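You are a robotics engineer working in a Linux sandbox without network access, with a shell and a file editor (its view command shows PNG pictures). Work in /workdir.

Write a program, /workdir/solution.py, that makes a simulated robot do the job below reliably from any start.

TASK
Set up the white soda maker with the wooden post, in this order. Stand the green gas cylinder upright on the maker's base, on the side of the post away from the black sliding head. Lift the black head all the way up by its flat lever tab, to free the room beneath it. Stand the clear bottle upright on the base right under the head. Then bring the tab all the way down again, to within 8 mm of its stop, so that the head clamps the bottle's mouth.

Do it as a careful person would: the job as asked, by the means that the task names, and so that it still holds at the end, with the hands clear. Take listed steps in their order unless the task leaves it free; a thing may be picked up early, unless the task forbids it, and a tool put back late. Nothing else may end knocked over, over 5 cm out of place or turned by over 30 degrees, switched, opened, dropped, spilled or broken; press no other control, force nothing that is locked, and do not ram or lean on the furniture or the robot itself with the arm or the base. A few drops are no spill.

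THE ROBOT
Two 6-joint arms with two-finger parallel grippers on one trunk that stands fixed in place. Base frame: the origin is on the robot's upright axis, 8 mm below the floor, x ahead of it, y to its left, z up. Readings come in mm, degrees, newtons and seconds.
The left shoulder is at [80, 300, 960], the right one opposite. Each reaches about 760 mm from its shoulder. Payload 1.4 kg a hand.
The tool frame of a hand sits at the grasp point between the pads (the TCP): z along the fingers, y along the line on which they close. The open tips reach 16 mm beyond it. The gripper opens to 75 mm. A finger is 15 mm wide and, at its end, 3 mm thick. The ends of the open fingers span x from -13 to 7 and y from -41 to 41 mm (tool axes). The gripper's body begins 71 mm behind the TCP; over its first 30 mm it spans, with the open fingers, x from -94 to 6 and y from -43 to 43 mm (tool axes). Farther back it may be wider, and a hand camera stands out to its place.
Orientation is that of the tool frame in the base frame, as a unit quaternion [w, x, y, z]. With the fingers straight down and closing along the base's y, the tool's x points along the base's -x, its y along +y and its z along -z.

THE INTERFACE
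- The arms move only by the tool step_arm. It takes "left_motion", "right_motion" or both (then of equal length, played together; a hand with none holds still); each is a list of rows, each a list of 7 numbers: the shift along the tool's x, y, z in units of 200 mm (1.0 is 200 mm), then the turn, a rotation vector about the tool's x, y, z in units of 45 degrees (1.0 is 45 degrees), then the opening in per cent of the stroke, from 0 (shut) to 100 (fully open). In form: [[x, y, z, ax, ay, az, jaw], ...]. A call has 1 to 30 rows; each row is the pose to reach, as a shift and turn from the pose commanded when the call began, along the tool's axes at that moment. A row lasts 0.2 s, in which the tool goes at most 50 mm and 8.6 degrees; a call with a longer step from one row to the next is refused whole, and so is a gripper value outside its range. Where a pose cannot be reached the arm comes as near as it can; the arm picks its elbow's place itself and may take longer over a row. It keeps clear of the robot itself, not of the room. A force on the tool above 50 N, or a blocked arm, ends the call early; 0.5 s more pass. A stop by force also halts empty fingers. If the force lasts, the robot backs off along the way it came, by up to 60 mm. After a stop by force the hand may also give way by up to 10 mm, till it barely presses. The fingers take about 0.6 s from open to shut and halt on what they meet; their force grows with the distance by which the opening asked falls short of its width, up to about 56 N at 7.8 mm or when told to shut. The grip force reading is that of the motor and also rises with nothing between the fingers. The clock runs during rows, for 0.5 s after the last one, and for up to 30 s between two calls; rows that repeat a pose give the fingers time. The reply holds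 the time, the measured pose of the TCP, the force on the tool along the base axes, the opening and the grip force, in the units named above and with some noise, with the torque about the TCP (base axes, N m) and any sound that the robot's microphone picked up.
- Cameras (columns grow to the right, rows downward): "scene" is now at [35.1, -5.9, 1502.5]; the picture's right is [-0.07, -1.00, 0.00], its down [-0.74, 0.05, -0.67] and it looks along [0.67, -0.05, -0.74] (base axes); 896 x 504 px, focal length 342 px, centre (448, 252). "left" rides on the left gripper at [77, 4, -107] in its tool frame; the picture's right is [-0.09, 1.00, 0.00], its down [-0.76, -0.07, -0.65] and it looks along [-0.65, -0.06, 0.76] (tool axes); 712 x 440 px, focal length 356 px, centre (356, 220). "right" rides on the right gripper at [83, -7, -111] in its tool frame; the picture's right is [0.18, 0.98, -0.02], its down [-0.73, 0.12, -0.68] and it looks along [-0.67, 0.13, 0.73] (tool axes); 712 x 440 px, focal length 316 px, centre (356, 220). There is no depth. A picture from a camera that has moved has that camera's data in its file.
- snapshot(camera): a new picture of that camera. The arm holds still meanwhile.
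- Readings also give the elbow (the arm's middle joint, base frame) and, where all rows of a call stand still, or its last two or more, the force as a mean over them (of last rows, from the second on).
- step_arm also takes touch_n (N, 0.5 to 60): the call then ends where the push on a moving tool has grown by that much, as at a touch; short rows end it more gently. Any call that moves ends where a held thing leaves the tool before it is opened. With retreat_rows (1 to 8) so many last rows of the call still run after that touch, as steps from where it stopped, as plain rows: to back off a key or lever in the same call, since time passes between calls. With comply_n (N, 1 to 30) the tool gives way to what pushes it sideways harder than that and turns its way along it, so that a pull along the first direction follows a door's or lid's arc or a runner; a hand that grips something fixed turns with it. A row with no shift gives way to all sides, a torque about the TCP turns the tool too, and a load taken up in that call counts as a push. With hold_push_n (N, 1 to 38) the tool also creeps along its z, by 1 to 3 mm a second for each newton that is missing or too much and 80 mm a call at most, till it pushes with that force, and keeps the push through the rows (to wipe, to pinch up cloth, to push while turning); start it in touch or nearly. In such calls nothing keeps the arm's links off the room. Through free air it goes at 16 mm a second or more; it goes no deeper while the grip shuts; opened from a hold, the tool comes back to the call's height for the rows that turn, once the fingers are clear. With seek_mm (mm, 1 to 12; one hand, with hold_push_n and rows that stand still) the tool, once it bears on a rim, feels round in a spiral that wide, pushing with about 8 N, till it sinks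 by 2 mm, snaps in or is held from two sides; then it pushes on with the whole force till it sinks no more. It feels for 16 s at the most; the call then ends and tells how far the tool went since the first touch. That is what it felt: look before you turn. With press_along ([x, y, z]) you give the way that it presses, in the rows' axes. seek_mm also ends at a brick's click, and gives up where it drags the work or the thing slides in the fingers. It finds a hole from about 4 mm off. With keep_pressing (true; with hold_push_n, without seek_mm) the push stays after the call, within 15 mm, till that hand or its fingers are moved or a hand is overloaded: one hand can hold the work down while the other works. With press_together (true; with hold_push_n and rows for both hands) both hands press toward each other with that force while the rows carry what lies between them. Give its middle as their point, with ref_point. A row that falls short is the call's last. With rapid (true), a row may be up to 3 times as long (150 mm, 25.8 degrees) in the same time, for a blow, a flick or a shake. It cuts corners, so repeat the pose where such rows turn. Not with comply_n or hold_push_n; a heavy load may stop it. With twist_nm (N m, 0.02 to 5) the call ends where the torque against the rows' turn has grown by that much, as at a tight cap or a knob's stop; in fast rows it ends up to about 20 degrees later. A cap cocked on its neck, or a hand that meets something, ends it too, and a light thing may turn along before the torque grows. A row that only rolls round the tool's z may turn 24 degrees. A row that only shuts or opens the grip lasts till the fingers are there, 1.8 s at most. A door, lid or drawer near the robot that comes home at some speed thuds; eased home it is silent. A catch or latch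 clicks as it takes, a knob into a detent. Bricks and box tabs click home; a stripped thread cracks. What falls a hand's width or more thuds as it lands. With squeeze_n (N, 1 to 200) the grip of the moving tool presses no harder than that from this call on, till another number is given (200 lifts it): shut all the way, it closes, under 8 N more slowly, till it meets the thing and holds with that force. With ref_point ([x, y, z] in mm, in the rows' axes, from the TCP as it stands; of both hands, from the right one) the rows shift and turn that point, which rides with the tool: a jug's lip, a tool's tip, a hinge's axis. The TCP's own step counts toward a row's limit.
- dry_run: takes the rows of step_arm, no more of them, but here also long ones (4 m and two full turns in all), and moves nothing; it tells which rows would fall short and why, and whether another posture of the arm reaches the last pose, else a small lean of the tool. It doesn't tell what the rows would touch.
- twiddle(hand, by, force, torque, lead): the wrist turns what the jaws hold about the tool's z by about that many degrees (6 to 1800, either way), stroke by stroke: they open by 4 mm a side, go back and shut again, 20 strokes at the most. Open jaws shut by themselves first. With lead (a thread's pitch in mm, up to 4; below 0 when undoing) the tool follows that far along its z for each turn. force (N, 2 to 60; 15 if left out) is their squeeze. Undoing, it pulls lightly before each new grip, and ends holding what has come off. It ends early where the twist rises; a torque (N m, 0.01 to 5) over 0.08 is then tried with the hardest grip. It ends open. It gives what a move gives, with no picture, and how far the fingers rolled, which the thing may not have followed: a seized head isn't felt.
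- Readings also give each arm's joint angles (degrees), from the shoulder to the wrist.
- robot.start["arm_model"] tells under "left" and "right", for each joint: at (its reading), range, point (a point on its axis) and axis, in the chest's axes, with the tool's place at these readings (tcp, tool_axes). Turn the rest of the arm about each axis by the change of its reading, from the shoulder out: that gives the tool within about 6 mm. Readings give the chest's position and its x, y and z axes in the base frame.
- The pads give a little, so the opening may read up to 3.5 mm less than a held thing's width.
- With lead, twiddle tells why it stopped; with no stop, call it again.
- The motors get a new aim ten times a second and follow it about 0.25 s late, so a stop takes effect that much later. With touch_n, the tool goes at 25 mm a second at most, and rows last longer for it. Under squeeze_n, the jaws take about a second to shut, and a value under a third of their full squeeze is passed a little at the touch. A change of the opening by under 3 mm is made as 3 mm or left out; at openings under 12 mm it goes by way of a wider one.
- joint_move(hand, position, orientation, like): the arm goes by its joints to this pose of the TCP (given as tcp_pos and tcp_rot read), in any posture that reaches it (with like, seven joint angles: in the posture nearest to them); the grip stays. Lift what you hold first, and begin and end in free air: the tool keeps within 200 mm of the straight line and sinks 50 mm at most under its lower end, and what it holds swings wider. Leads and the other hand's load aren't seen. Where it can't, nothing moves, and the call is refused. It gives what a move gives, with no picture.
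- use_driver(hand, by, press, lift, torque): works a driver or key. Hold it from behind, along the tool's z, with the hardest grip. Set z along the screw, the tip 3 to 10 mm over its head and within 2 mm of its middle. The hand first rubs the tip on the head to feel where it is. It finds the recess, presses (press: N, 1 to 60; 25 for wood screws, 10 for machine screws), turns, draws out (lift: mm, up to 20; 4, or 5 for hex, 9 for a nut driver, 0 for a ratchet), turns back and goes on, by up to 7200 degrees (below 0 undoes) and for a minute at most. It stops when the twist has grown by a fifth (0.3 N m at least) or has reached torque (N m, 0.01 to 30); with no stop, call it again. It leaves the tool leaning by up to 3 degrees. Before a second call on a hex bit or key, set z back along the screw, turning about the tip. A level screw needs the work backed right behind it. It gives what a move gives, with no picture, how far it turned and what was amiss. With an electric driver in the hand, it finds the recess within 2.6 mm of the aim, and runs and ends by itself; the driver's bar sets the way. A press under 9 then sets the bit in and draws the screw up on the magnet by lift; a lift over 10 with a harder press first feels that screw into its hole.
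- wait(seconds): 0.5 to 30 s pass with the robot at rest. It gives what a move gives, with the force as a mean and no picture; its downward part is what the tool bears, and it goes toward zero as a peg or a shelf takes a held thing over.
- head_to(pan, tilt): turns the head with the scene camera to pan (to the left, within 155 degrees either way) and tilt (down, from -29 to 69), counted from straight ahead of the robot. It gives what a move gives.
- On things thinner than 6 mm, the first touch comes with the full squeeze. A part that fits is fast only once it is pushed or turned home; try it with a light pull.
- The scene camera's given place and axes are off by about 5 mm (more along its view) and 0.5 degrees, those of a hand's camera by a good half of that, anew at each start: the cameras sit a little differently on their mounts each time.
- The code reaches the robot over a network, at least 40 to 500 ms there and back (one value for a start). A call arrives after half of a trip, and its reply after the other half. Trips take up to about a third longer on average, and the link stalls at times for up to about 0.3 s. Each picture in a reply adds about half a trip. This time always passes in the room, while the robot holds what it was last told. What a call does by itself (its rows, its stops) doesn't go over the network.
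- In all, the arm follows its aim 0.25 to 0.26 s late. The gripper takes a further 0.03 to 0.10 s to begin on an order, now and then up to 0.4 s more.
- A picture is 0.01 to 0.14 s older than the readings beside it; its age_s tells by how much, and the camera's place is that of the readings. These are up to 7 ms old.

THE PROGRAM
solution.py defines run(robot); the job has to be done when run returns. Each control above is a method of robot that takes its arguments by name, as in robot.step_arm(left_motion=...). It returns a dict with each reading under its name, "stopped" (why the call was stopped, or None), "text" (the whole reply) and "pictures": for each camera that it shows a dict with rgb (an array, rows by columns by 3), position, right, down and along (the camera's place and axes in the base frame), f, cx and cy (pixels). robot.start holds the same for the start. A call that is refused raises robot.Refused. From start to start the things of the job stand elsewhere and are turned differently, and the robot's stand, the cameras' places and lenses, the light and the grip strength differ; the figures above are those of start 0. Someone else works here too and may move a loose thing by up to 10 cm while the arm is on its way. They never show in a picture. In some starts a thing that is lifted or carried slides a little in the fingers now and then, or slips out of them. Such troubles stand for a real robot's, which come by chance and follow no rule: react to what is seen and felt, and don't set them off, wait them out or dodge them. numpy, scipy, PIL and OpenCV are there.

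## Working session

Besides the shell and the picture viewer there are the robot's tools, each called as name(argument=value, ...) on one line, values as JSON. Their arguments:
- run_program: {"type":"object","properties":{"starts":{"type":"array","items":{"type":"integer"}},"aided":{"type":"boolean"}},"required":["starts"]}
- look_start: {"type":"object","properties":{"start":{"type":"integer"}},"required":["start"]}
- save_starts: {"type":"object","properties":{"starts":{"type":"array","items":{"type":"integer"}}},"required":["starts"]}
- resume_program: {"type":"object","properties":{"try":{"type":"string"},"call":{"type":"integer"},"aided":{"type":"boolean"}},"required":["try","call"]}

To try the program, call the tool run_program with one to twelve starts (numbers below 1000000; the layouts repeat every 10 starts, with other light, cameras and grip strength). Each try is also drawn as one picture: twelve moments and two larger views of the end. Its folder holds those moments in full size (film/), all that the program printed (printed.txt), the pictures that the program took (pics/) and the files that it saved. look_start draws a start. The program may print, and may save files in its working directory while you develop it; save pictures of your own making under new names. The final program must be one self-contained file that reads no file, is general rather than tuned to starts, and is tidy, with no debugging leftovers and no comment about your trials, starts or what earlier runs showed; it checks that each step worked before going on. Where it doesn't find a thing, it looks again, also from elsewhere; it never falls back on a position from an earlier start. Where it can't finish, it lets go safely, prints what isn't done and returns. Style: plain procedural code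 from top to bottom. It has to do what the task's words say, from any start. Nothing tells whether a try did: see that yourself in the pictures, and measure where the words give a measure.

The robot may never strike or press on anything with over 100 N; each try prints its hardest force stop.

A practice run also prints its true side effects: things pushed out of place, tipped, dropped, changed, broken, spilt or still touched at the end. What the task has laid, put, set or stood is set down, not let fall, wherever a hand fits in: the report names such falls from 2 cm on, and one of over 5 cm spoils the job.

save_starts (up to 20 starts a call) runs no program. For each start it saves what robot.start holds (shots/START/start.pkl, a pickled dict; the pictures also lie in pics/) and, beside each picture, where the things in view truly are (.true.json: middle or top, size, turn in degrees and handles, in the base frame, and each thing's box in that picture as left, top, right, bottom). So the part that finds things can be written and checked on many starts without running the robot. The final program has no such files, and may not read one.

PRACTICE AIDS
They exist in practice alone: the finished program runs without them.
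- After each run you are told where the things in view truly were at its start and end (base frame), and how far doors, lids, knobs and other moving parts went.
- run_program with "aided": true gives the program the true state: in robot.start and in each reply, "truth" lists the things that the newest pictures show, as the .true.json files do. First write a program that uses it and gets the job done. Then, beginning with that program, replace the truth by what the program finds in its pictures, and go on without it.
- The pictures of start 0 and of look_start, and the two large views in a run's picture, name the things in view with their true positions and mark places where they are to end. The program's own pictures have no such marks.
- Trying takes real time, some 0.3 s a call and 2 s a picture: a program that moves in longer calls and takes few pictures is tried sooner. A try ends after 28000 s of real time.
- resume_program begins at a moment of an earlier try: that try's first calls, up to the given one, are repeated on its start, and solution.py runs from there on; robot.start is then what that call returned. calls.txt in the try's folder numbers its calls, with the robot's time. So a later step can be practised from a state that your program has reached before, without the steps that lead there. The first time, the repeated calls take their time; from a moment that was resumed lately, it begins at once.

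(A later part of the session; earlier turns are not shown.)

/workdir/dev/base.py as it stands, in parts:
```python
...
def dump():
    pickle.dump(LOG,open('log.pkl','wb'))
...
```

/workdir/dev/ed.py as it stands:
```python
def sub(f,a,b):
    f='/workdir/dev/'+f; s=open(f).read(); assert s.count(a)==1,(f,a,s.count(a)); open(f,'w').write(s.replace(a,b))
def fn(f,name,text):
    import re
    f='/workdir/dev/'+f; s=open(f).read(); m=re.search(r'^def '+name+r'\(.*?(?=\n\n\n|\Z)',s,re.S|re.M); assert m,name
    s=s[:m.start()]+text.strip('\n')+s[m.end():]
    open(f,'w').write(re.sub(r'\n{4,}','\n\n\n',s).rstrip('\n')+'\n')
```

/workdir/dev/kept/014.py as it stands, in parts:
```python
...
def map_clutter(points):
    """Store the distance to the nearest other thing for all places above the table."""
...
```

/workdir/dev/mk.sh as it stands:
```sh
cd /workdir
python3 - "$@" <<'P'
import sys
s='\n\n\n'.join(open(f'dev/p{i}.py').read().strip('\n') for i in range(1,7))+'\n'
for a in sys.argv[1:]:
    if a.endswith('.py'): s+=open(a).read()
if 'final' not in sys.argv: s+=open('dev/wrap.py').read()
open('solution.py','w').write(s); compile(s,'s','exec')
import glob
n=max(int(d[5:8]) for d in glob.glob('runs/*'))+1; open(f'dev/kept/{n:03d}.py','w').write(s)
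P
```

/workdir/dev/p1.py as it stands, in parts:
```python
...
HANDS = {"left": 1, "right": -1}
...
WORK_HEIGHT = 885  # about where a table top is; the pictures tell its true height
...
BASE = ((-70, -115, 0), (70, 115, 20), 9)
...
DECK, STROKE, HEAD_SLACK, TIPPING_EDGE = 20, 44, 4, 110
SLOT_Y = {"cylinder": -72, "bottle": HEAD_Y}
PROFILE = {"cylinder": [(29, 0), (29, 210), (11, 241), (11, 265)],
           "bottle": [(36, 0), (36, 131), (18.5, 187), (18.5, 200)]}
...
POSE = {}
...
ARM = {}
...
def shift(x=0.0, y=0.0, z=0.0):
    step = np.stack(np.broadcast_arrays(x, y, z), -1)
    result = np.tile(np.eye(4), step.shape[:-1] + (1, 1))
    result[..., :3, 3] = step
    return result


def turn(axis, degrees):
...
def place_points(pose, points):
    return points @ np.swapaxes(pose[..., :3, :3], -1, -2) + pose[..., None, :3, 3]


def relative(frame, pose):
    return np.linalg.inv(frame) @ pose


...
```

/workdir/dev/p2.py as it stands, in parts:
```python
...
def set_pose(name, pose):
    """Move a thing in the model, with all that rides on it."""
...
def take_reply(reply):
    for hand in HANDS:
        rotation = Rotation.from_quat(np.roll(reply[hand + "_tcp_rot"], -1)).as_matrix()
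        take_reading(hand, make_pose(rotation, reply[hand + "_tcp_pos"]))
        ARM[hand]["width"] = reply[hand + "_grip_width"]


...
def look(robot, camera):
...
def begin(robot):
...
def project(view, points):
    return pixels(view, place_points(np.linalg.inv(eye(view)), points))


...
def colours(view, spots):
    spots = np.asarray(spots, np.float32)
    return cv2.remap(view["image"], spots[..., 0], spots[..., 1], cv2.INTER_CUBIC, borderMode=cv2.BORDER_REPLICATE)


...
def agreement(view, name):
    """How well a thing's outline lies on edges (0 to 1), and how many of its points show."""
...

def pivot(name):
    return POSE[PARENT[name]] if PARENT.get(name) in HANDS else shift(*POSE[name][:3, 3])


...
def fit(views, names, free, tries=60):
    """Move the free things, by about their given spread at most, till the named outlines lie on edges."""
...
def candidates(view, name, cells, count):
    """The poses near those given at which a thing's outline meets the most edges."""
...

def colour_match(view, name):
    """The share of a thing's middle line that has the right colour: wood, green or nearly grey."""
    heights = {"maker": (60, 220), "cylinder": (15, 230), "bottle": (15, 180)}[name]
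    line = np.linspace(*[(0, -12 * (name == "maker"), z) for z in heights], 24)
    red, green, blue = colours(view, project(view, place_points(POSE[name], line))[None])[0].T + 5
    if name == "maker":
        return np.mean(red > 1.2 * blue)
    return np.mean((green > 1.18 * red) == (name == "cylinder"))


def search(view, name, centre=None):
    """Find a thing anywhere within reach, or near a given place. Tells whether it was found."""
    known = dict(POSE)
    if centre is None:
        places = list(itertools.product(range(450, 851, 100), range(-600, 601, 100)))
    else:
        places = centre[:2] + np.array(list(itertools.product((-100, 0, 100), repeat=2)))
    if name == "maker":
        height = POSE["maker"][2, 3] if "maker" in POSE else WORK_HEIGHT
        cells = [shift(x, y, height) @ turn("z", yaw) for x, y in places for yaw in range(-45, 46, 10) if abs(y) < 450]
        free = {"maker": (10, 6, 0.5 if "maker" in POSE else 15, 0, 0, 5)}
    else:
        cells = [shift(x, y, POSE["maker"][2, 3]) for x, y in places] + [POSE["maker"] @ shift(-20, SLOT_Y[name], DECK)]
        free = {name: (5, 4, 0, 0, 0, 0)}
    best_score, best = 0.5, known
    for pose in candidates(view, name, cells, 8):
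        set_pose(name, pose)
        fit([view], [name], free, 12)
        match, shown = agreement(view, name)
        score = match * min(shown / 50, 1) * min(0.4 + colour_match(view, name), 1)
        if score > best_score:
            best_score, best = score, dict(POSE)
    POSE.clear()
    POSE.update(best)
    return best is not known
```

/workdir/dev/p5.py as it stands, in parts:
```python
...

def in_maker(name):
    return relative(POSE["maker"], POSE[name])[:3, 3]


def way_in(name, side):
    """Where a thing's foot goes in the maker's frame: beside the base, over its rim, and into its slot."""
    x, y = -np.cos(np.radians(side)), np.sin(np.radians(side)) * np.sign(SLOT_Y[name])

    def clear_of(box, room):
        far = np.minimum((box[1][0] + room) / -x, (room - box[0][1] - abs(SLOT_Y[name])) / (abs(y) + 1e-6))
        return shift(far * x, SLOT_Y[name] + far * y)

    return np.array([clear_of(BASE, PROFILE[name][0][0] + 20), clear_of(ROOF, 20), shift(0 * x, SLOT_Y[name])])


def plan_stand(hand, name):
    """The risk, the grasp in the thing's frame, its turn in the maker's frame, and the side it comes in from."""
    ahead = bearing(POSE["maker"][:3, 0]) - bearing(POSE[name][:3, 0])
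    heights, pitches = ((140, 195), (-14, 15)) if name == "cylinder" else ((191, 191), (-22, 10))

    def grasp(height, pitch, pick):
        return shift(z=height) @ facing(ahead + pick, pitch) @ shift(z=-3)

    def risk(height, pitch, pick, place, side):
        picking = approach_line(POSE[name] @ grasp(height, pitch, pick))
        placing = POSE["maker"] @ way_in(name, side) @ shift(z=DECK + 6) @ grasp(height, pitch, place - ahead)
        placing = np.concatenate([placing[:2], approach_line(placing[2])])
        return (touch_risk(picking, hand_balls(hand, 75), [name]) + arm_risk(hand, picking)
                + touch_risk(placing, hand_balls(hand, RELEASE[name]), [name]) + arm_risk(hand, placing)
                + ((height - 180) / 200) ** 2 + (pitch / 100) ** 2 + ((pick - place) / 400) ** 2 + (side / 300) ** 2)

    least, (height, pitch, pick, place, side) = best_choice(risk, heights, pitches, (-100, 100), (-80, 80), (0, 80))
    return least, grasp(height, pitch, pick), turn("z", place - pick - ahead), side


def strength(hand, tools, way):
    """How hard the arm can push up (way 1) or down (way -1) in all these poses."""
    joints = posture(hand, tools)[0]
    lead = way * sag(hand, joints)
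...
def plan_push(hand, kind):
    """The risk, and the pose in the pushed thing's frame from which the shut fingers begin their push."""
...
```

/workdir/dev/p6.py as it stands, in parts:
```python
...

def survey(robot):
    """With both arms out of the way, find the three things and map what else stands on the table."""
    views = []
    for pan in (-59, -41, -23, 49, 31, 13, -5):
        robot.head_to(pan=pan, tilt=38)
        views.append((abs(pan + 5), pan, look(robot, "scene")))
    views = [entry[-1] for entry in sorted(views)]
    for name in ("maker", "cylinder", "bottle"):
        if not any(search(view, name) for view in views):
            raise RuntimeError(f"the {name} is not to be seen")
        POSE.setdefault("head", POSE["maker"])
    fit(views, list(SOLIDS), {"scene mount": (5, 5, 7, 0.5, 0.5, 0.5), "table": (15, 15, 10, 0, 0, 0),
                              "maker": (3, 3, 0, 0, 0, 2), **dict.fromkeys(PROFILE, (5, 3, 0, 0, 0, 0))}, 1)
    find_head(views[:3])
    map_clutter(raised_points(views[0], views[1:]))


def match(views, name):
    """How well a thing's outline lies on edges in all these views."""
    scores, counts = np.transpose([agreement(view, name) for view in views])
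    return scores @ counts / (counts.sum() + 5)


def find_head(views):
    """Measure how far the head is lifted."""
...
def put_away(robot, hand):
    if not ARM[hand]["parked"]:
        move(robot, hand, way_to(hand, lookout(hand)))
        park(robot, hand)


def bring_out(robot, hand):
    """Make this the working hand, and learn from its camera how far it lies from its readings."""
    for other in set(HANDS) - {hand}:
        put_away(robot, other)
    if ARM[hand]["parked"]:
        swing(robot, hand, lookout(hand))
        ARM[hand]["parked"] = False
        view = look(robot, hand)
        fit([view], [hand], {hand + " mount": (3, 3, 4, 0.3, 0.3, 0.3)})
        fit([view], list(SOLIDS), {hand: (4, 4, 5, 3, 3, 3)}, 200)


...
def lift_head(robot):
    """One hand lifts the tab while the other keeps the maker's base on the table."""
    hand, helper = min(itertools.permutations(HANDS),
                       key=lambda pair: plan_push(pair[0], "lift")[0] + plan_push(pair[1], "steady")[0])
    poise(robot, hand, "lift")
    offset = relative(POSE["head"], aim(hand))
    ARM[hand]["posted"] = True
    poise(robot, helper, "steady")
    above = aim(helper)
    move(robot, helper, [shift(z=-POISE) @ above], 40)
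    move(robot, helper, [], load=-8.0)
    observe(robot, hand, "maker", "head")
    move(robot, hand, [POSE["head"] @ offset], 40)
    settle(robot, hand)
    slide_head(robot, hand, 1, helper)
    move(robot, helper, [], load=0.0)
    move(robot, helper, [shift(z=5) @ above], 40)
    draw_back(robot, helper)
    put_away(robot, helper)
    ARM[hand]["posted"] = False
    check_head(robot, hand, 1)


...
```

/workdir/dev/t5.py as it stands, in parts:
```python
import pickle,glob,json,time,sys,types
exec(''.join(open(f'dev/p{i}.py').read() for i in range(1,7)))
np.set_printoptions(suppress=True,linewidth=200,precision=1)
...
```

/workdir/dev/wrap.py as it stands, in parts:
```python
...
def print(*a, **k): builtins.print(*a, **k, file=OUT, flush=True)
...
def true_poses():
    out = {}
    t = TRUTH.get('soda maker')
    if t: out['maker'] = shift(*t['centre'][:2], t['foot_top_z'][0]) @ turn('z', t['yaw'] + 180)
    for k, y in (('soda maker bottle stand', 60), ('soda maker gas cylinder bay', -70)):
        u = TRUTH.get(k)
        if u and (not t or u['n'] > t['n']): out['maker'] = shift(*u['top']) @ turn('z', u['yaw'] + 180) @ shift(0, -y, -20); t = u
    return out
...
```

```bash
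cd /workdir; cat > dev/d.sh <<'P'
# d.sh run from to [c|b|h|all]
k=${4:-c}
awk -v a=$2 -v b=$3 '{ if ($1+0>0) n=$1+0; if (n>=a && n<=b) print }' /workdir/runs/$1/dbg.txt | case $k in c) sed 's/|b .*//; s/|b\[.*//; s/|h [^|]*//';; b) sed 's/|c[^|]*//';; h) sed 's/|c.*//';; *) cat;; esac | sed 's/\. / /g; s/\.\]/]/g; s/  */ /g'
P
bash dev/d.sh 014_start4 70 130; echo; bash dev/d.sh 014_start6 60 225; 
```

```text
76 obs r e[-0.2 1.6 -2.7 -0.8 1.3 3.5] miss[1 0 -4] L0.0 w70 |m 81/73[3 5 1 1] |c 68/70[2 -70 20]0 d[-1 0 0]0 
 plan_push 0.30 [ -7 115 -15 8 -94]
 plan_push 0.08 [-50 63 47 3 -90]
 plan_push 0.14 [ -8 113 -15 7 -89]
 plan_push 0.15 [-50 83 26 -3 -81]
== poise ('right', 'lift') 91.3
78 obs r e[0.4 2.4 -2.9 -0.9 1 3.7] miss[1 0 -4] L0.0 w70 |m 81/76[3 5 1 1] |c 72/67[2 -69 20]0 d[-1 1 -1]0 
 plan_push 0.16 [ -8 115 -9 6 -90]
 way_to 0.04 [-49 -7 4]
81 obs r e[8.1 2.1 -5.5 -0.9 0.9 0.7] miss[1 -1 -1] L0.0 w0 |m 76/76[2 5 1 1] |c 78/0[1 -68 20]0 d[-2 2 -1]0 
84 obs r e[6.6 4.9 -5.7 -0.8 1.1 0.3] miss[1 0 1] L0.0 w0 |m 77/69[2 5 1 1] |c 79/0[0 -68 20]0 d[-3 2 -1]0 
87 obs r e[5.1 4.1 -4.9 -1 1 0.7] miss[-1 0 2] L0.0 w0 |m 74/64[2 5 1 2] |c 78/0[0 -68 20]0 d[-3 2 -1]0 
== poise ('left', 'steady') 111.8
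 way_to 913.10 [-194 200 200]
Could not lift the head: the right hand has no clear way.
 way_to 0.01 [3 3 6]
107 survey |m[3 5 0 2] |c[-255 -402 0]0 d[-259 -332 -21]0 
== stand cylinder 135.6
 plan_stand 5166.97 [140 -14 -66 -42 0]
 plan_stand 0.43 [195 -6 -6 54 30]
111 obs r e[1.3 3.8 0.4 -1.1 -0.3 2.2] miss[1 -2 -3] L0.0 w0 |m 78/71[3 5 0 1] |c 22/0[-256 -403 0]0 d[-259 -333 -21]0 
Could not stand the gas cylinder on the base: the cylinder is not where it was.
 way_to 0.00 [ 0 -0 0]
128 survey |m[3 5 1 1] |c[-252 -403 0]0 d[-257 -333 -21]0 
== stand cylinder 167.8
 plan_stand 5158.01 [140 -13 -65 -43 0]
 plan_stand 0.60 [195 -3 -8 52 28]

68 obs r e[-4.7 -11 6.2 1.8 -0.2 2.3] miss[-1 1 1] L9.6 w57 |m 84/83[0 -10 5 0] |c 76/90[-7 -69 27]0 d[-5 2 3]0 
75 obs r e[-3.2 -7.9 2.9 0.7 0.3 2.4] miss[0 -1 -4] L0.0 w70 |m 85/52[0 -9 5 0] |c 94/73[2 -72 20]0 d[-3 1 -1]0 
 plan_push 0.35 [ -1 117 -7 -69 103]
 plan_push 0.11 [-50 57 47 29 -85]
 plan_push 0.68 [ -9 114 -14 18 -43]
 plan_push 3.05 [-49 52 19 14 -74]
== poise ('left', 'lift') 104.0
 way_to 0.03 [ 8 29 0]
81 obs l e[3.7 -4 6.5 0.9 -1.4 2.3] miss[2 2 -4] L0.0 w75 |m 84/68[-1 -10 5 0] |c 95/47[4 -72 20]0 d[-1 1 -1]0 
 plan_push 0.26 [ -9 120 -4 -73 98]
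 way_to 0.11 [-49 -37 10]
84 obs l e[-1.2 -7.9 2.4 1.3 0.9 1.2] miss[0 0 3] L0.0 w0 |m 85/54[0 -10 5 0] |c 94/0[3 -72 20]0 d[-2 1 -1]0 
87 obs l e[-2.8 -6 1.8 0.3 1.5 2 ] miss[0 -1 1] L0.0 w0 |m 82/56[0 -10 5 -1] |c 95/0[3 -72 20]0 d[-2 1 -1]0 
90 obs l e[-2.8 -6.2 0.8 -0.2 2.1 2.4] miss[-1 -1 0] L0.0 w0 |m 84/52[0 -9 5 0] |c 95/0[4 -72 20]0 d[-2 0 -1]0 
== poise ('right', 'steady') 134.7
 way_to 525.41 [-200 -200 200]
Could not lift the head: the left hand has no clear way.
 way_to 0.08 [-37 -53 29]
110 survey |m[-2 -10 5 0] |c[12 -75 0]0 d[7 -2 -20]0 
== stand cylinder 161.4
 plan_stand 1772.26 [140 -14 -39 -42 0]
 plan_stand 0.15 [177 -6 53 53 6]
114 obs r e[-6.2 -5.5 3 0.6 0.2 1.8] miss[0 -2 -4] L0.0 w70 |m 84/69[0 -10 5 0] |c 59/59[5 -72 0]0 d[0 1 -21]0 
 plan_stand 0.17 [173 -0 54 53 2]
 way_to 0.05 [11 33 3]
117 obs r e[-5.9 -5.1 5.9 1.1 1 1.9] miss[0 0 2] L0.0 w75 |m 85/49[0 -10 5 0] |c 61/68[1 -71 0]0 d[-4 2 -21]0 
121 obs r e[-5.6 -7.5 5.8 1.4 1.5 1.7] miss[1 -1 1] L0.0 w75 |m 84/43[-1 -10 5 0] |c 59/69[1 -70 0]0 d[-4 3 -21]0 
125 obs r e[-6.2 -7.3 5.8 1.7 1.3 1.4] miss[0 0 0] L0.0 w75 |m 85/73[-1 -10 5 0] |c 45/73[-1 -69 0]0 d[-6 4 -21]0 
140 heave [ 8 20] True L9.6 z184 F [-3.9, -0.1, -12.2]
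142 obs r e[-5.8 -4.7 7.8 1.8 1.2 1.8] miss[0 0 -1] L9.6 w58 |m 86/80[-1 -9 5 0] |c 47/75[-3 -67 12]1 d[-7 4 -18]1 
 way_to 0.15 [-167 35 0]
146 obs r e[-3.6 -8.6 5.7 1.5 0.8 2.3] miss[0 0 3] L9.6 w58 |m 86/80[-1 -9 5 -1] |c 38/67[-113 -82 32]1 d[-2 1 -23]2 
157 obs r e[-2.1 -10.4 5.5 1.2 0.7 2.1] miss[0 0 -1] L9.6 w58 |m 82/84[-1 -9 5 -1] |c 56/70[-66 -76 33]1 d[1 0 -17]1 
167 obs r e[-1.3 -11.9 5.2 1.6 0.9 1.8] miss[0 -2 -1] L9.6 w57 |m 18/15[-44 -5 5 -12] |c 49/67[6 -67 23]3 d[58 -9 -14]3 
Could not stand the gas cylinder on the base: the maker is not where it was.
 way_to 0.02 [ 8 26 4]
189 survey |m[-1 -10 4 -1] |c[-54 -58 20]0 d[2 -1 -1]0 
== stand cylinder 272.4
 plan_stand 3269.26 [140 -14 -45 -44 0]
 plan_stand 0.20 [169 -5 35 43 4]
193 obs r e[-5.6 -10.1 -1 0.1 -0.3 1.8] miss[1 -2 -3] L0.0 w70 |m 81/71[0 -10 4 -1] |c 82/75[-55 -57 20]0 d[1 -1 -1]0 
 plan_stand 0.22 [174 -7 35 42 4]
 way_to 0.02 [11 25 7]
196 obs r e[-3.8 -7.3 3.1 0.7 0.5 2 ] miss[-1 1 0] L0.0 w75 |m 79/67[0 -10 4 -1] |c 81/64[-58 -56 20]0 d[-2 1 -1]0 
199 obs r e[-2 -12 2.1 0.7 0.4 1.5] miss[-1 0 0] L0.0 w75 |m 79/62[0 -10 4 -1] |c 83/77[-56 -58 20]0 d[0 -1 -1]0 
202 obs r e[-1 -12.7 1.2 0.4 0.7 1.4] miss[-1 0 1] L0.0 w75 |m 81/68[0 -10 4 -1] |c 75/86[-56 -57 20]0 d[1 0 -1]0 
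216 heave [ 8 20] True L9.6 z201 F [-0.2, -1.2, -13.2]
218 obs r e[-0 -13.1 0.6 0.4 0.4 2.1] miss[3 -2 -3] L9.6 w57 |m 80/59[0 -10 4 -1] |c 74/83[-52 -57 28]1 d[0 -1 0]0 
 way_to 0.05 [-72 -4 0]
222 obs r e[-0.1 -13.1 1.1 0.4 -0.5 2.1] miss[0 0 -1] L9.6 w57 |m 80/91[0 -10 4 -1] |c 81/86[-118 -80 32]0 d[2 -3 -1]0 
```

```bash
cd /workdir; grep -n "==\|Could\|survey" runs/014_start7/dbg.txt | sed 's/|b.*//' | cut -c1-120; python3 - <<'P'
import pickle
for s in (3,6,7):
    L=pickle.load(open(f'runs/014_start{s}/log.pkl','rb')); last=None; print(s,end=': ')
    for i,(n,k,r) in enumerate(L):
        for t in (r.get('truth') or []):
            if t['name']=='soda maker' and (t['centre'],t['yaw'])!=last: last=(t['centre'],t['yaw']); print(i,last,end='; ')
    print()
P
```

```text
1:18 survey |m[2 -1 3 0] |h 0.4 T0.0 |c[-48 -159 0]0 d[-1 0 1]0 
2:== stand cylinder 17.3
22:== poise ('left', 'lift') 89.6
30:== poise ('right', 'steady') 117.8
32:Could not lift the head: the left hand has no clear way.
34:115 survey |m[1 -2 3 0] |h -0.1 T0.0 |c[18 -78 0]0 d[13 -7 -20]0 
35:== stand cylinder 140.7
51:== stand cylinder 209.9
71:== poise ('left', 'lift') 274.1
78:Could not lift the head: the head is not where it was.
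80:265 survey |m[3 -2 2 0] |h 0.5 T0.0 |c[1 -104 20]0 d[1 -1 0]0 
81:== stand cylinder 318.8
3: 23 ([701.0, 64.0, 1051.0], -176.0); 71 ([702.0, 64.0, 1051.0], -176.0); 74 ([703.0, 64.0, 1051.0], -175.0); 76 ([704.0, 64.0, 1051.0], -175.0); 77 ([704.0, 65.0, 1051.0], -175.0); 
6: 0 ([667.0, -201.0, 1044.0], 176.0); 160 ([668.0, -201.0, 1044.0], 176.0); 161 ([675.0, -202.0, 1044.0], 178.0); 162 ([684.0, -204.0, 1044.0], -180.0); 163 ([694.0, -205.0, 1044.0], -178.0); 164 ([702.0, -207.0, 1044.0], -176.0); 165 ([712.0, -207.0, 1044.0], -174.0); 168 ([719.0, -205.0, 1044.0], -172.0); 169 ([720.0, -205.0, 1044.0], -172.0); 
7: 19 ([695.0, -126.0, 1053.0], -170.0); 161 ([696.0, -124.0, 1053.0], -170.0); 162 ([696.0, -113.0, 1053.0], -169.0); 163 ([695.0, -101.0, 1053.0], -168.0); 164 ([695.0, -100.0, 1053.0], -168.0); 166 ([695.0, -97.0, 1053.0], -168.0); 167 ([695.0, -96.0, 1053.0], -168.0); 
```

```bash
cd /workdir; export OMP_NUM_THREADS=1 OPENBLAS_NUM_THREADS=1; mkdir -p dev/sv; cat > dev/exsv.py <<'P'
import pickle,glob,sys
for d in sorted(sum([glob.glob(f'runs/{a}*') for a in sys.argv[1:]],[])):
    L=pickle.load(open(d+'/log.pkl','rb')); k=0; T={}
    for i,(n,kw,r) in enumerate(L):
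        if n=='head_to' and kw['pan']==-59 and (k<2 or '008' in d and k<3) and i+14<=len(L):
            T={}
            for e in L[:i+14]:
                if isinstance(e[2],dict):
                    for t in e[2].get('truth') or []: T[t['name']]=t
            pickle.dump((L[0][2],L[i-1:i+14],T),open(f'dev/sv/{d[5:]}_{k}.pkl','wb')); k+=1
            print(d[5:],k-1,[T[x]['tilt'] for x in ('soda maker','gas cylinder','soda bottle')],end='; ')
P
python3 dev/exsv.py 008 014 010 | fold -w 200
python3 - <<'P'
import pickle,cv2,numpy as np
ims=[]
for f in ('014_start4_1','014_start6_1','014_start7_1','008_start1_1','008_start4_1','008_start10_1'):
    s,L,T=pickle.load(open(f'dev/sv/{f}.pkl','rb')); ims.append(np.asarray(L[-1][2]['pictures']['scene']['rgb'])[100:450,200:750])
cv2.imwrite('/tmp/a.png',np.vstack([np.hstack(ims[:3]),np.hstack(ims[3:])])[...,::-1])
P
```

```text
Traceback (most recent call last):
  File "/workdir/dev/exsv.py", line 11, in <module>
    print(d[5:],k-1,[T[x]['tilt'] for x in ('soda maker','gas cylinder','soda bottle')],end='; ')
                     ~^^^
KeyError: 'soda maker'
Traceback (most recent call last):
  File "<stdin>", line 4, in <module>
FileNotFoundError: [Errno 2] No such file or directory: 'dev/sv/014_start4_1.pkl'
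```

View /tmp/a.png

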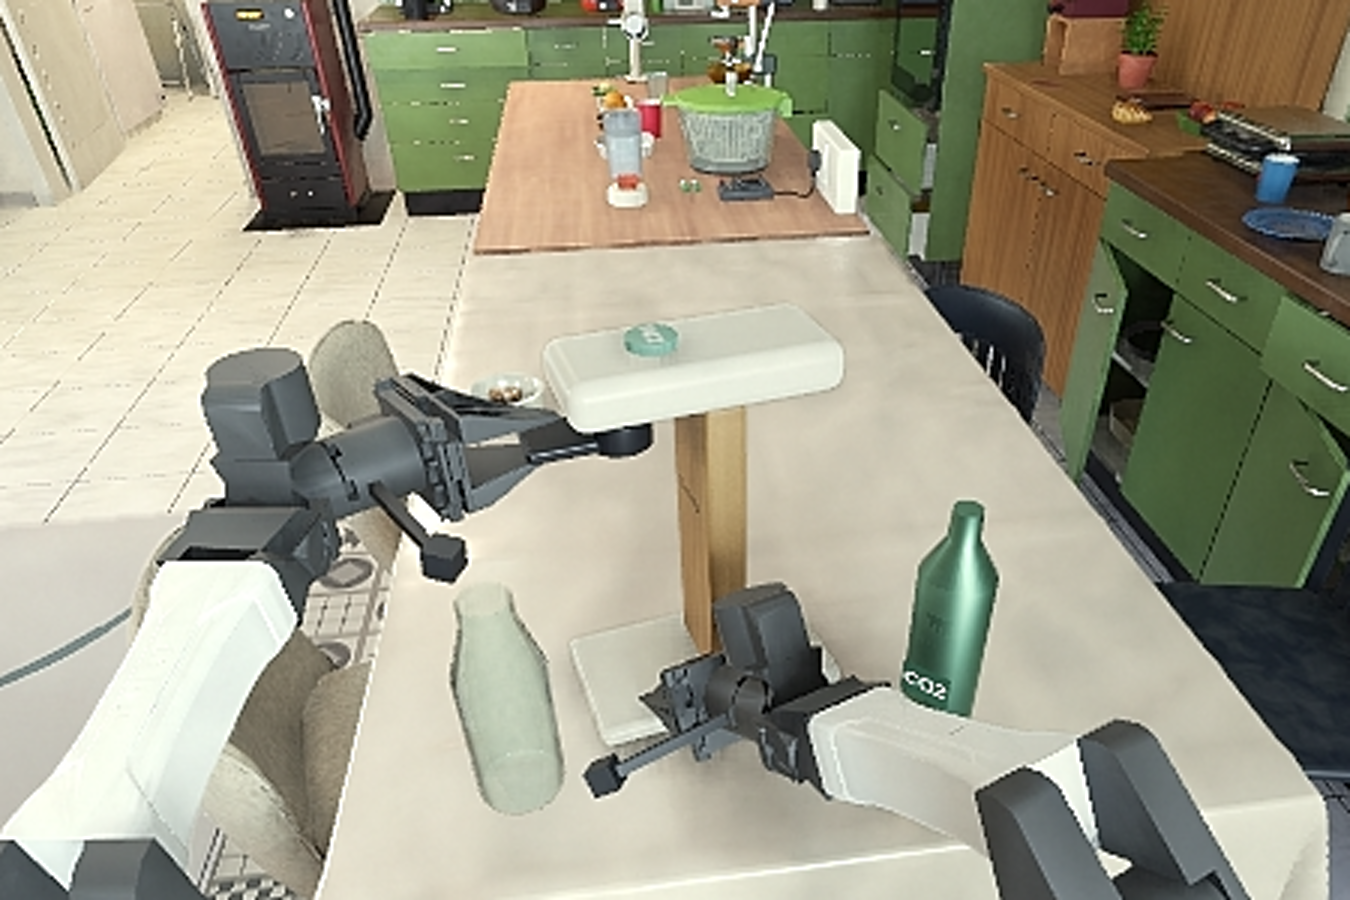

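```bash
cd /workdir; export OMP_NUM_THREADS=1 OPENBLAS_NUM_THREADS=1; sed -i "s/\[T\[x\]\['tilt'\] for/[T.get(x,{}).get('tilt',0) for/" dev/exsv.py
python3 dev/exsv.py 008 014 010 | tr ';' '\n' | grep -v "\[0, 0, 0\]" | tr '\n' ';'
python3 - <<'P'
import pickle,cv2,numpy as np
ims=[]
for f in ('014_start4_1','014_start6_1','014_start7_1','008_start1_1','008_start4_1','008_start10_1'):
    s,L,T=pickle.load(open(f'dev/sv/{f}.pkl','rb')); ims.append(np.asarray(L[-1][2]['pictures']['scene']['rgb'])[100:450,200:750])
cv2.imwrite('/tmp/b.png',np.vstack([np.hstack(ims[:3]),np.hstack(ims[3:])])[...,::-1])
P
```

```text
 008_start1 1 [83, 90, 0]; 008_start10 1 [80, 90, 0]; 008_start10 2 [80, 90, 0]; 008_start2 1 [0, 90, 0]; 008_start2 2 [0, 90, 0]; 008_start3 2 [91, 90, 0]; 008_start4 1 [21, 90, 0]; 008_start6 1 [0, 90, 0]; 008_start7 1 [94, 90, 90]; 008_start7 2 [94, 90, 90]; ;
```

View /tmp/b.png

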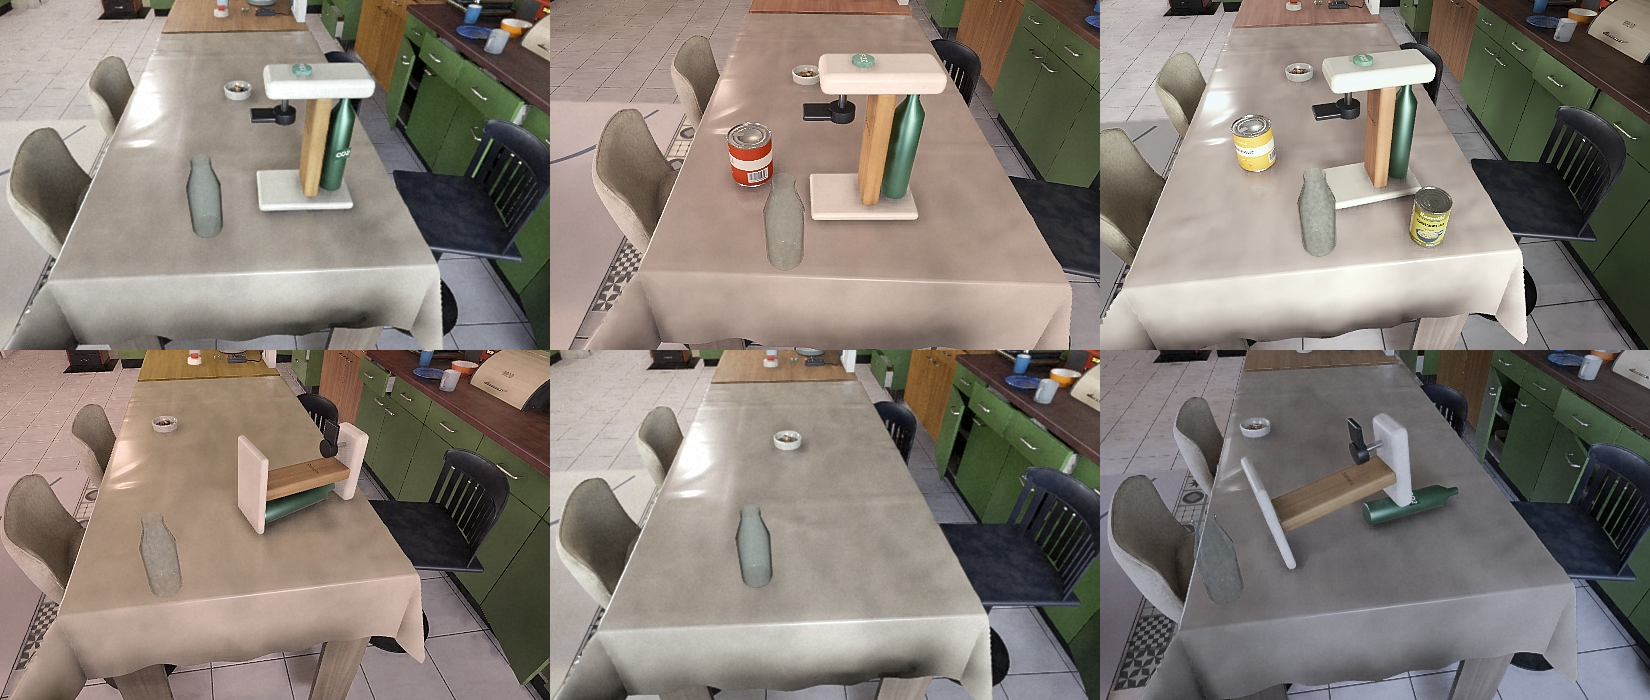

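```bash
cd /workdir/dev; export OMP_NUM_THREADS=1 OPENBLAS_NUM_THREADS=1; python3 - <<'P'
from ed import *
fn('p6.py','match','')
sub('p2.py','''def pivot(name):''','''def match(views, name):
    """How well a thing's outline lies on edges in all these views."""
    scores, counts = np.transpose([agreement(view, name) for view in views])
    return scores @ counts / (counts.sum() + 5)


def pivot(name):''')
fn('p2.py','colour_match','''
def colour_match(view, name):
    """The share of a thing's middle line that has the right colour: wood, green or nearly grey."""
    heights = {"maker": (60, 220), "cylinder": (15, 220), "bottle": (15, 180)}[name]
    line = np.linspace(*[(0, -12 * (name == "maker"), z) for z in heights], 24)
    red, green, blue = colours(view, project(view, place_points(POSE[name], line))[None])[0].T + 5
    if name == "maker":
        return np.mean(red > 1.2 * blue)
    return np.mean(((green > 1.18 * red) & (blue > 0.9 * red)) == (name == "cylinder"))
''')
fn('p2.py','search','''
def in_maker(name):
    return relative(POSE["maker"], POSE[name])[:3, 3]


def ground(name):
    """The height of what lies under a thing: the base or the table."""
    return DECK * all(abs(in_maker(name)[:2]) < BASE[1][:2])


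def likely_poses(view, name):
    places = list(itertools.product(range(450, 851, 100), range(-600, 601, 100)))
    if name == "maker":
        height = POSE["maker"][2, 3] if "maker" in POSE else WORK_HEIGHT
        cells = [shift(x, y, height) @ turn("z", yaw) for x, y in places for yaw in range(-45, 46, 10) if abs(y) < 450]
        return candidates(view, name, cells, 8)
    on_table = [shift(x, y, POSE["maker"][2, 3]) for x, y in places]
    slot = POSE["maker"] @ shift(0, SLOT_Y[name], DECK)
    return [slot] + candidates(view, name, [slot @ shift(-25)], 1) + candidates(view, name, on_table, 8)


def search(views, name):
    """Find a thing in the first of these views and confirm it in all. Tells whether it was found."""
    known = dict(POSE)
    spread = (10, 6, 0.5 if name in POSE else 15, 0, 0, 5) if name == "maker" else (5, 4, 0, 0, 0, 0)
    best_score, best = 0.45, known
    for pose in likely_poses(views[0], name):
        set_pose(name, pose)
        fit(views[:1], [name], {name: spread}, 12)
        if name == "maker" or abs(in_maker(name)[2] - ground(name)) < 1:
            shown = min(agreement(views[0], name)[1] / 40, 1)
            score = match(views, name) * shown * min(0.5 + colour_match(views[0], name), 1)
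            if score > best_score:
                best_score, best = score, dict(POSE)
    POSE.clear()
    POSE.update(best)
    return best is not known
''')
fn('p5.py','in_maker','')
sub('p6.py','if not any(search(view, name) for view in views):','if not any(search(views[k:] + views[:k], name) for k in (0, -1, -2)):')
sub('p6.py','''    for other in set(HANDS) - {hand}:
        put_away(robot, other)
''','''    for other in HANDS:
        if other != hand and not ARM[other]["posted"]:
            put_away(robot, other)
''')
sub('p6.py','''key=lambda pair: plan_push(pair[0], "lift")[0] + plan_push(pair[1], "steady")[0])''','''key=lambda pair: plan_push(pair[0], "lift")[0] + plan_push(pair[1], "steady")[0] + 0.05 * HANDS[pair[1]])''')
P
cd ..; cat > dev/t6.py <<'P'
import pickle,glob,time,sys,types
src=''.join(open(f'dev/p{i}.py').read() for i in range(1,7)).replace("            if score > best_score:","            SC.append((name,score,POSE[name][:3,3]))\n            if score > best_score:")
exec(src); np.set_printoptions(suppress=True,linewidth=200,precision=1)
raised_points=lambda *a: 0; map_clutter=lambda *a: 0
for f in sorted(glob.glob('dev/sv/'+(sys.argv[2] if len(sys.argv)>2 else '')+'*.pkl'))[int(sys.argv[1])::2]:
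    s,L,T=pickle.load(open(f,'rb')); it=iter(L[1:]); SC=[]
    robot=types.SimpleNamespace(start=s,head_to=lambda **k:next(it)[2],snapshot=lambda **k:next(it)[2]); POSE.clear(); begin(robot); take_reply(L[1][2]); t=time.time(); out=''
    try: survey(robot)
    except RuntimeError as e: out=str(e)
    o=f[7:-4]+' %.0fs'%(time.time()-t)
    for n,k in (('maker','soda maker bottle stand'),('cylinder','gas cylinder'),('bottle','soda bottle')):
        p=np.array(T[k].get('centre') or T[k]['top'])[:2]; R=75 if n=='maker' else 25
        a=[x[1] for x in SC if x[0]==n and np.linalg.norm(x[2][:2]-p)<R]; b=[x[1] for x in SC if x[0]==n and np.linalg.norm(x[2][:2]-p)>=R]
        o+=' %s %d/%d'%(n[0],100*max(a+[0]),100*max(b+[0]))+('L' if T[k].get('tilt') else '')
        if n!='maker' and not out and abs(POSE[n][2,3]-T[k]['foot_top_z'][0])>10: o+='!Z'
    print(o,out)
P
(python3 dev/t6.py 0 > /tmp/o0 & python3 dev/t6.py 1 > /tmp/o1; wait); sort /tmp/o0 /tmp/o1 | sed 's/_start/ /; s/is not to be seen//' | paste - - | column -t -s$'\t'
```

```text
bash: column: command not found
```

```bash
sort /tmp/o0 /tmp/o1 | sed 's/_start/ /; s/is not to be seen//' | grep -v "^008 [0-9]*_0"
```

```text
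008 10_1 9s m 0/18 c 0/0L b 0/0 the maker 
008 10_2 9s m 0/18 c 0/0L b 0/0 the maker 
008 1_1 9s m 20/26 c 0/0L b 0/0 the maker 
008 2_1 6s m 64/15 c 0/28L b 0/0 the cylinder 
008 2_2 6s m 64/35 c 0/29L b 0/0 the cylinder 
008 3_1 5s m 70/40 c 72/25 b 62/29 
008 3_2 10s m 0/13 c 0/0L b 0/0 the maker 
008 4_1 10s m 0/16 c 0/0L b 0/0 the maker 
008 5_1 5s m 45/13 c 55/41 b 49/33 
008 5_2 8s m 45/18 c 59/17 b 50/33 
008 6_1 6s m 59/25 c 0/14L b 0/0 the cylinder 
008 7_1 10s m 11/14 c 0/0L b 0/0L the maker 
008 7_2 9s m 11/14 c 0/0L b 0/0L the maker 
008 8_1 5s m 62/17 c 58/25 b 56/23 
008 8_2 5s m 61/16 c 58/23 b 55/25 
008 9_1 9s m 39/28 c 0/0 b 0/0 the maker 
008 9_2 9s m 39/28 c 0/0 b 0/0 the maker 
010 10_0 10s m 43/28 c 0/0 b 0/0 the maker 
010 20_0 6s m 49/29 c 39/23 b 0/0 the cylinder 
010 30_0 6s m 55/34 c 41/27 b 0/0 the cylinder 
014 10_0 9s m 43/34 c 0/0 b 0/0 the maker 
014 10_1 9s m 40/28 c 0/0 b 0/0 the maker 
014 1_0 5s m 48/26 c 51/12 b 64/26 
014 1_1 7s m 48/30 c 58/21 b 62/27 
014 2_0 6s m 63/25 c 63/30 b 67/31 
014 2_1 5s m 59/27 c 55/30 b 66/28 
014 3_0 5s m 75/21 c 63/25 b 60/26 
014 3_1 5s m 70/41 c 72/30 b 62/27 
014 4_0 5s m 47/23 c 51/15 b 50/24 
014 4_1 5s m 46/19 c 51/16 b 50/22 
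014 5_0 5s m 51/0 c 62/19 b 49/32 
014 5_1 5s m 47/17 c 63/17 b 49/32 
014 6_0 5s m 58/30 c 55/13 b 59/21 
014 6_1 5s m 56/29 c 73/13 b 61/19 
014 7_0 6s m 46/30 c 43/31 b 0/0 the cylinder 
014 7_1 10s m 45/33 c 33/15 b 0/0 the cylinder 
014 8_0 5s m 74/17 c 64/23 b 56/26 
014 8_1 5s m 67/18 c 62/23 b 56/25 
014 9_0 9s m 40/27 c 0/0 b 0/0 the maker 
014 9_1 9s m 39/31 c 0/0 b 0/0 the maker 
```

```bash
cd /workdir/dev; export OMP_NUM_THREADS=1 OPENBLAS_NUM_THREADS=1; python3 - <<'P'
from ed import *
fn('p6.py','survey','''
def survey(robot):
    """With both arms out of the way, find the three things and map what else stands on the table."""
    views = []
    for pan in (-59, -41, -23, 49, 31, 13, -5):
        robot.head_to(pan=pan, tilt=38)
        views.append((abs(pan + 5), pan, look(robot, "scene")))
    views = [entry[-1] for entry in sorted(views)]
    if not any(search([view], "maker", 0.55) for view in views):
        raise RuntimeError("the soda maker is not to be seen")
    POSE.setdefault("head", POSE["maker"])
    free = {"scene mount": (5, 5, 7, 0.5, 0.5, 0.5), "table": (15, 15, 10, 0, 0, 0), "maker": (3, 3, 0, 0, 0, 2)}
    fit(views, ["maker"], free, 12)
    for name in PROFILE:
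        if not any(search(views[k:] + views[:k], name, 0.45) for k in (0, 3, 4)):
            raise RuntimeError(f"the {name} is not to be seen")
    fit(views, ["maker", *PROFILE], {**free, **dict.fromkeys(PROFILE, (5, 3, 0, 0, 0, 0))}, 1)
    find_head(views[:3])
    map_clutter(raised_points(views[0], views[1:]))
''')
sub('p2.py','def search(views, name):','def search(views, name, least):')
sub('p2.py','best_score, best = 0.45, known','best_score, best = least, known')
P
cd ..; (python3 dev/t6.py 0 > /tmp/o0 & python3 dev/t6.py 1 > /tmp/o1; wait); sort /tmp/o0 /tmp/o1 | sed 's/_start/ /; s/is not to be seen//; s/ c 0.0L* b 0.0L*//' | grep -v "^008 [0-9]*_[02]" | tr '\n' ';'; bash dev/mk.sh
```

```text
008 10_1 21s m 0/47 the soda maker ;008 1_1 20s m 30/49 the soda maker ;008 2_1 6s m 81/51 c 0/28L b 0/0 the cylinder ;008 3_1 5s m 80/49 c 89/25 b 71/30 ;008 4_1 20s m 0/27 the soda maker ;008 5_1 5s m 74/21 c 82/33 b 78/21 ;008 6_1 6s m 82/39 c 0/15L b 0/0 the cylinder ;008 7_1 20s m 18/49 the soda maker ;008 8_1 5s m 69/32 c 79/25 b 77/23 ;008 9_1 5s m 70/32 c 85/19 b 75/23 ;010 10_0 5s m 79/30 c 82/28 b 75/28 ;010 20_0 5s m 78/35 c 90/17 b 85/25 ;010 30_0 5s m 79/46 c 83/20 b 78/24 ;014 10_0 5s m 78/29 c 82/29 b 74/18 ;014 10_1 5s m 78/40 c 86/28 b 74/25 ;014 1_0 5s m 75/45 c 81/13 b 82/27 ;014 1_1 5s m 76/48 c 66/13 b 80/25 ;014 2_0 5s m 80/32 c 84/29 b 70/32 ;014 2_1 5s m 78/50 c 86/30 b 68/29 ;014 3_0 5s m 85/24 c 73/28 b 70/25 ;014 3_1 5s m 81/47 c 90/29 b 72/28 ;014 4_0 5s m 77/38 c 68/16 b 80/23 ;014 4_1 5s m 76/30 c 70/16 b 81/25 ;014 5_0 5s m 82/0 c 77/22 b 78/29 ;014 5_1 5s m 75/36 c 85/21 b 78/28 ;014 6_0 6s m 83/44 c 69/15 b 81/21 ;014 6_1 5s m 79/38 c 80/15 b 81/19 ;014 7_0 5s m 79/44 c 76/22 b 80/23 ;014 7_1 5s m 75/49 c 78/21 b 79/27 ;014 8_0 5s m 77/28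 c 75/24 b 70/26 ;014 8_1 5s m 77/29 c 82/23 b 71/25 ;014 9_0 5s m 78/38 c 73/15 b 74/28 ;014 9_1 5s m 74/37 c 84/20 b 74/24 ;
```

run_program(starts=[10], aided=true)

```text
start 10: the program ran to its end; ended at 525 s after 312 calls; force stops 0; side effects: none; picture: runs/015_start10/film.png
truly, at the start (base frame, mm): gas cylinder middle [581.0, -206.0, 1021.0], turned 48.0 degrees; soda maker gas cylinder bay top [740.0, -89.0, 908.0], turned -163.0 degrees; soda maker sealing head middle [698.0, 54.0, 1122.0], slid to 44.0 (shut 0.0, open 44.0); soda bottle middle [593.0, 137.0, 988.0], turned 102.0 degrees; soda maker bottle stand top [703.0, 36.0, 908.0], turned -163.0 degrees
truly, at the end (base frame, mm): gas cylinder middle [740.0, -86.0, 1041.0], turned 44.0 degrees; soda maker gas cylinder bay top [736.0, -86.0, 908.0], turned -166.0 degrees; soda maker sealing head middle [700.0, 58.0, 1122.0], slid to 44.0 (shut 0.0, open 44.0); soda bottle middle [701.0, 46.0, 1008.0], turned 94.0 degrees; soda maker bottle stand top [704.0, 40.0, 908.0], turned -166.0 degrees
truly, parts that move: soda maker sealing head slides from 0 (shut) to 44 (open) mm: 44 at the start, -0 to 44 on the way, 44 at the end; soda maker gas button slides from 0 (shut) to 6 (open) mm: -0 at the start, -0 to -0 on the way, -0 at the end
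```

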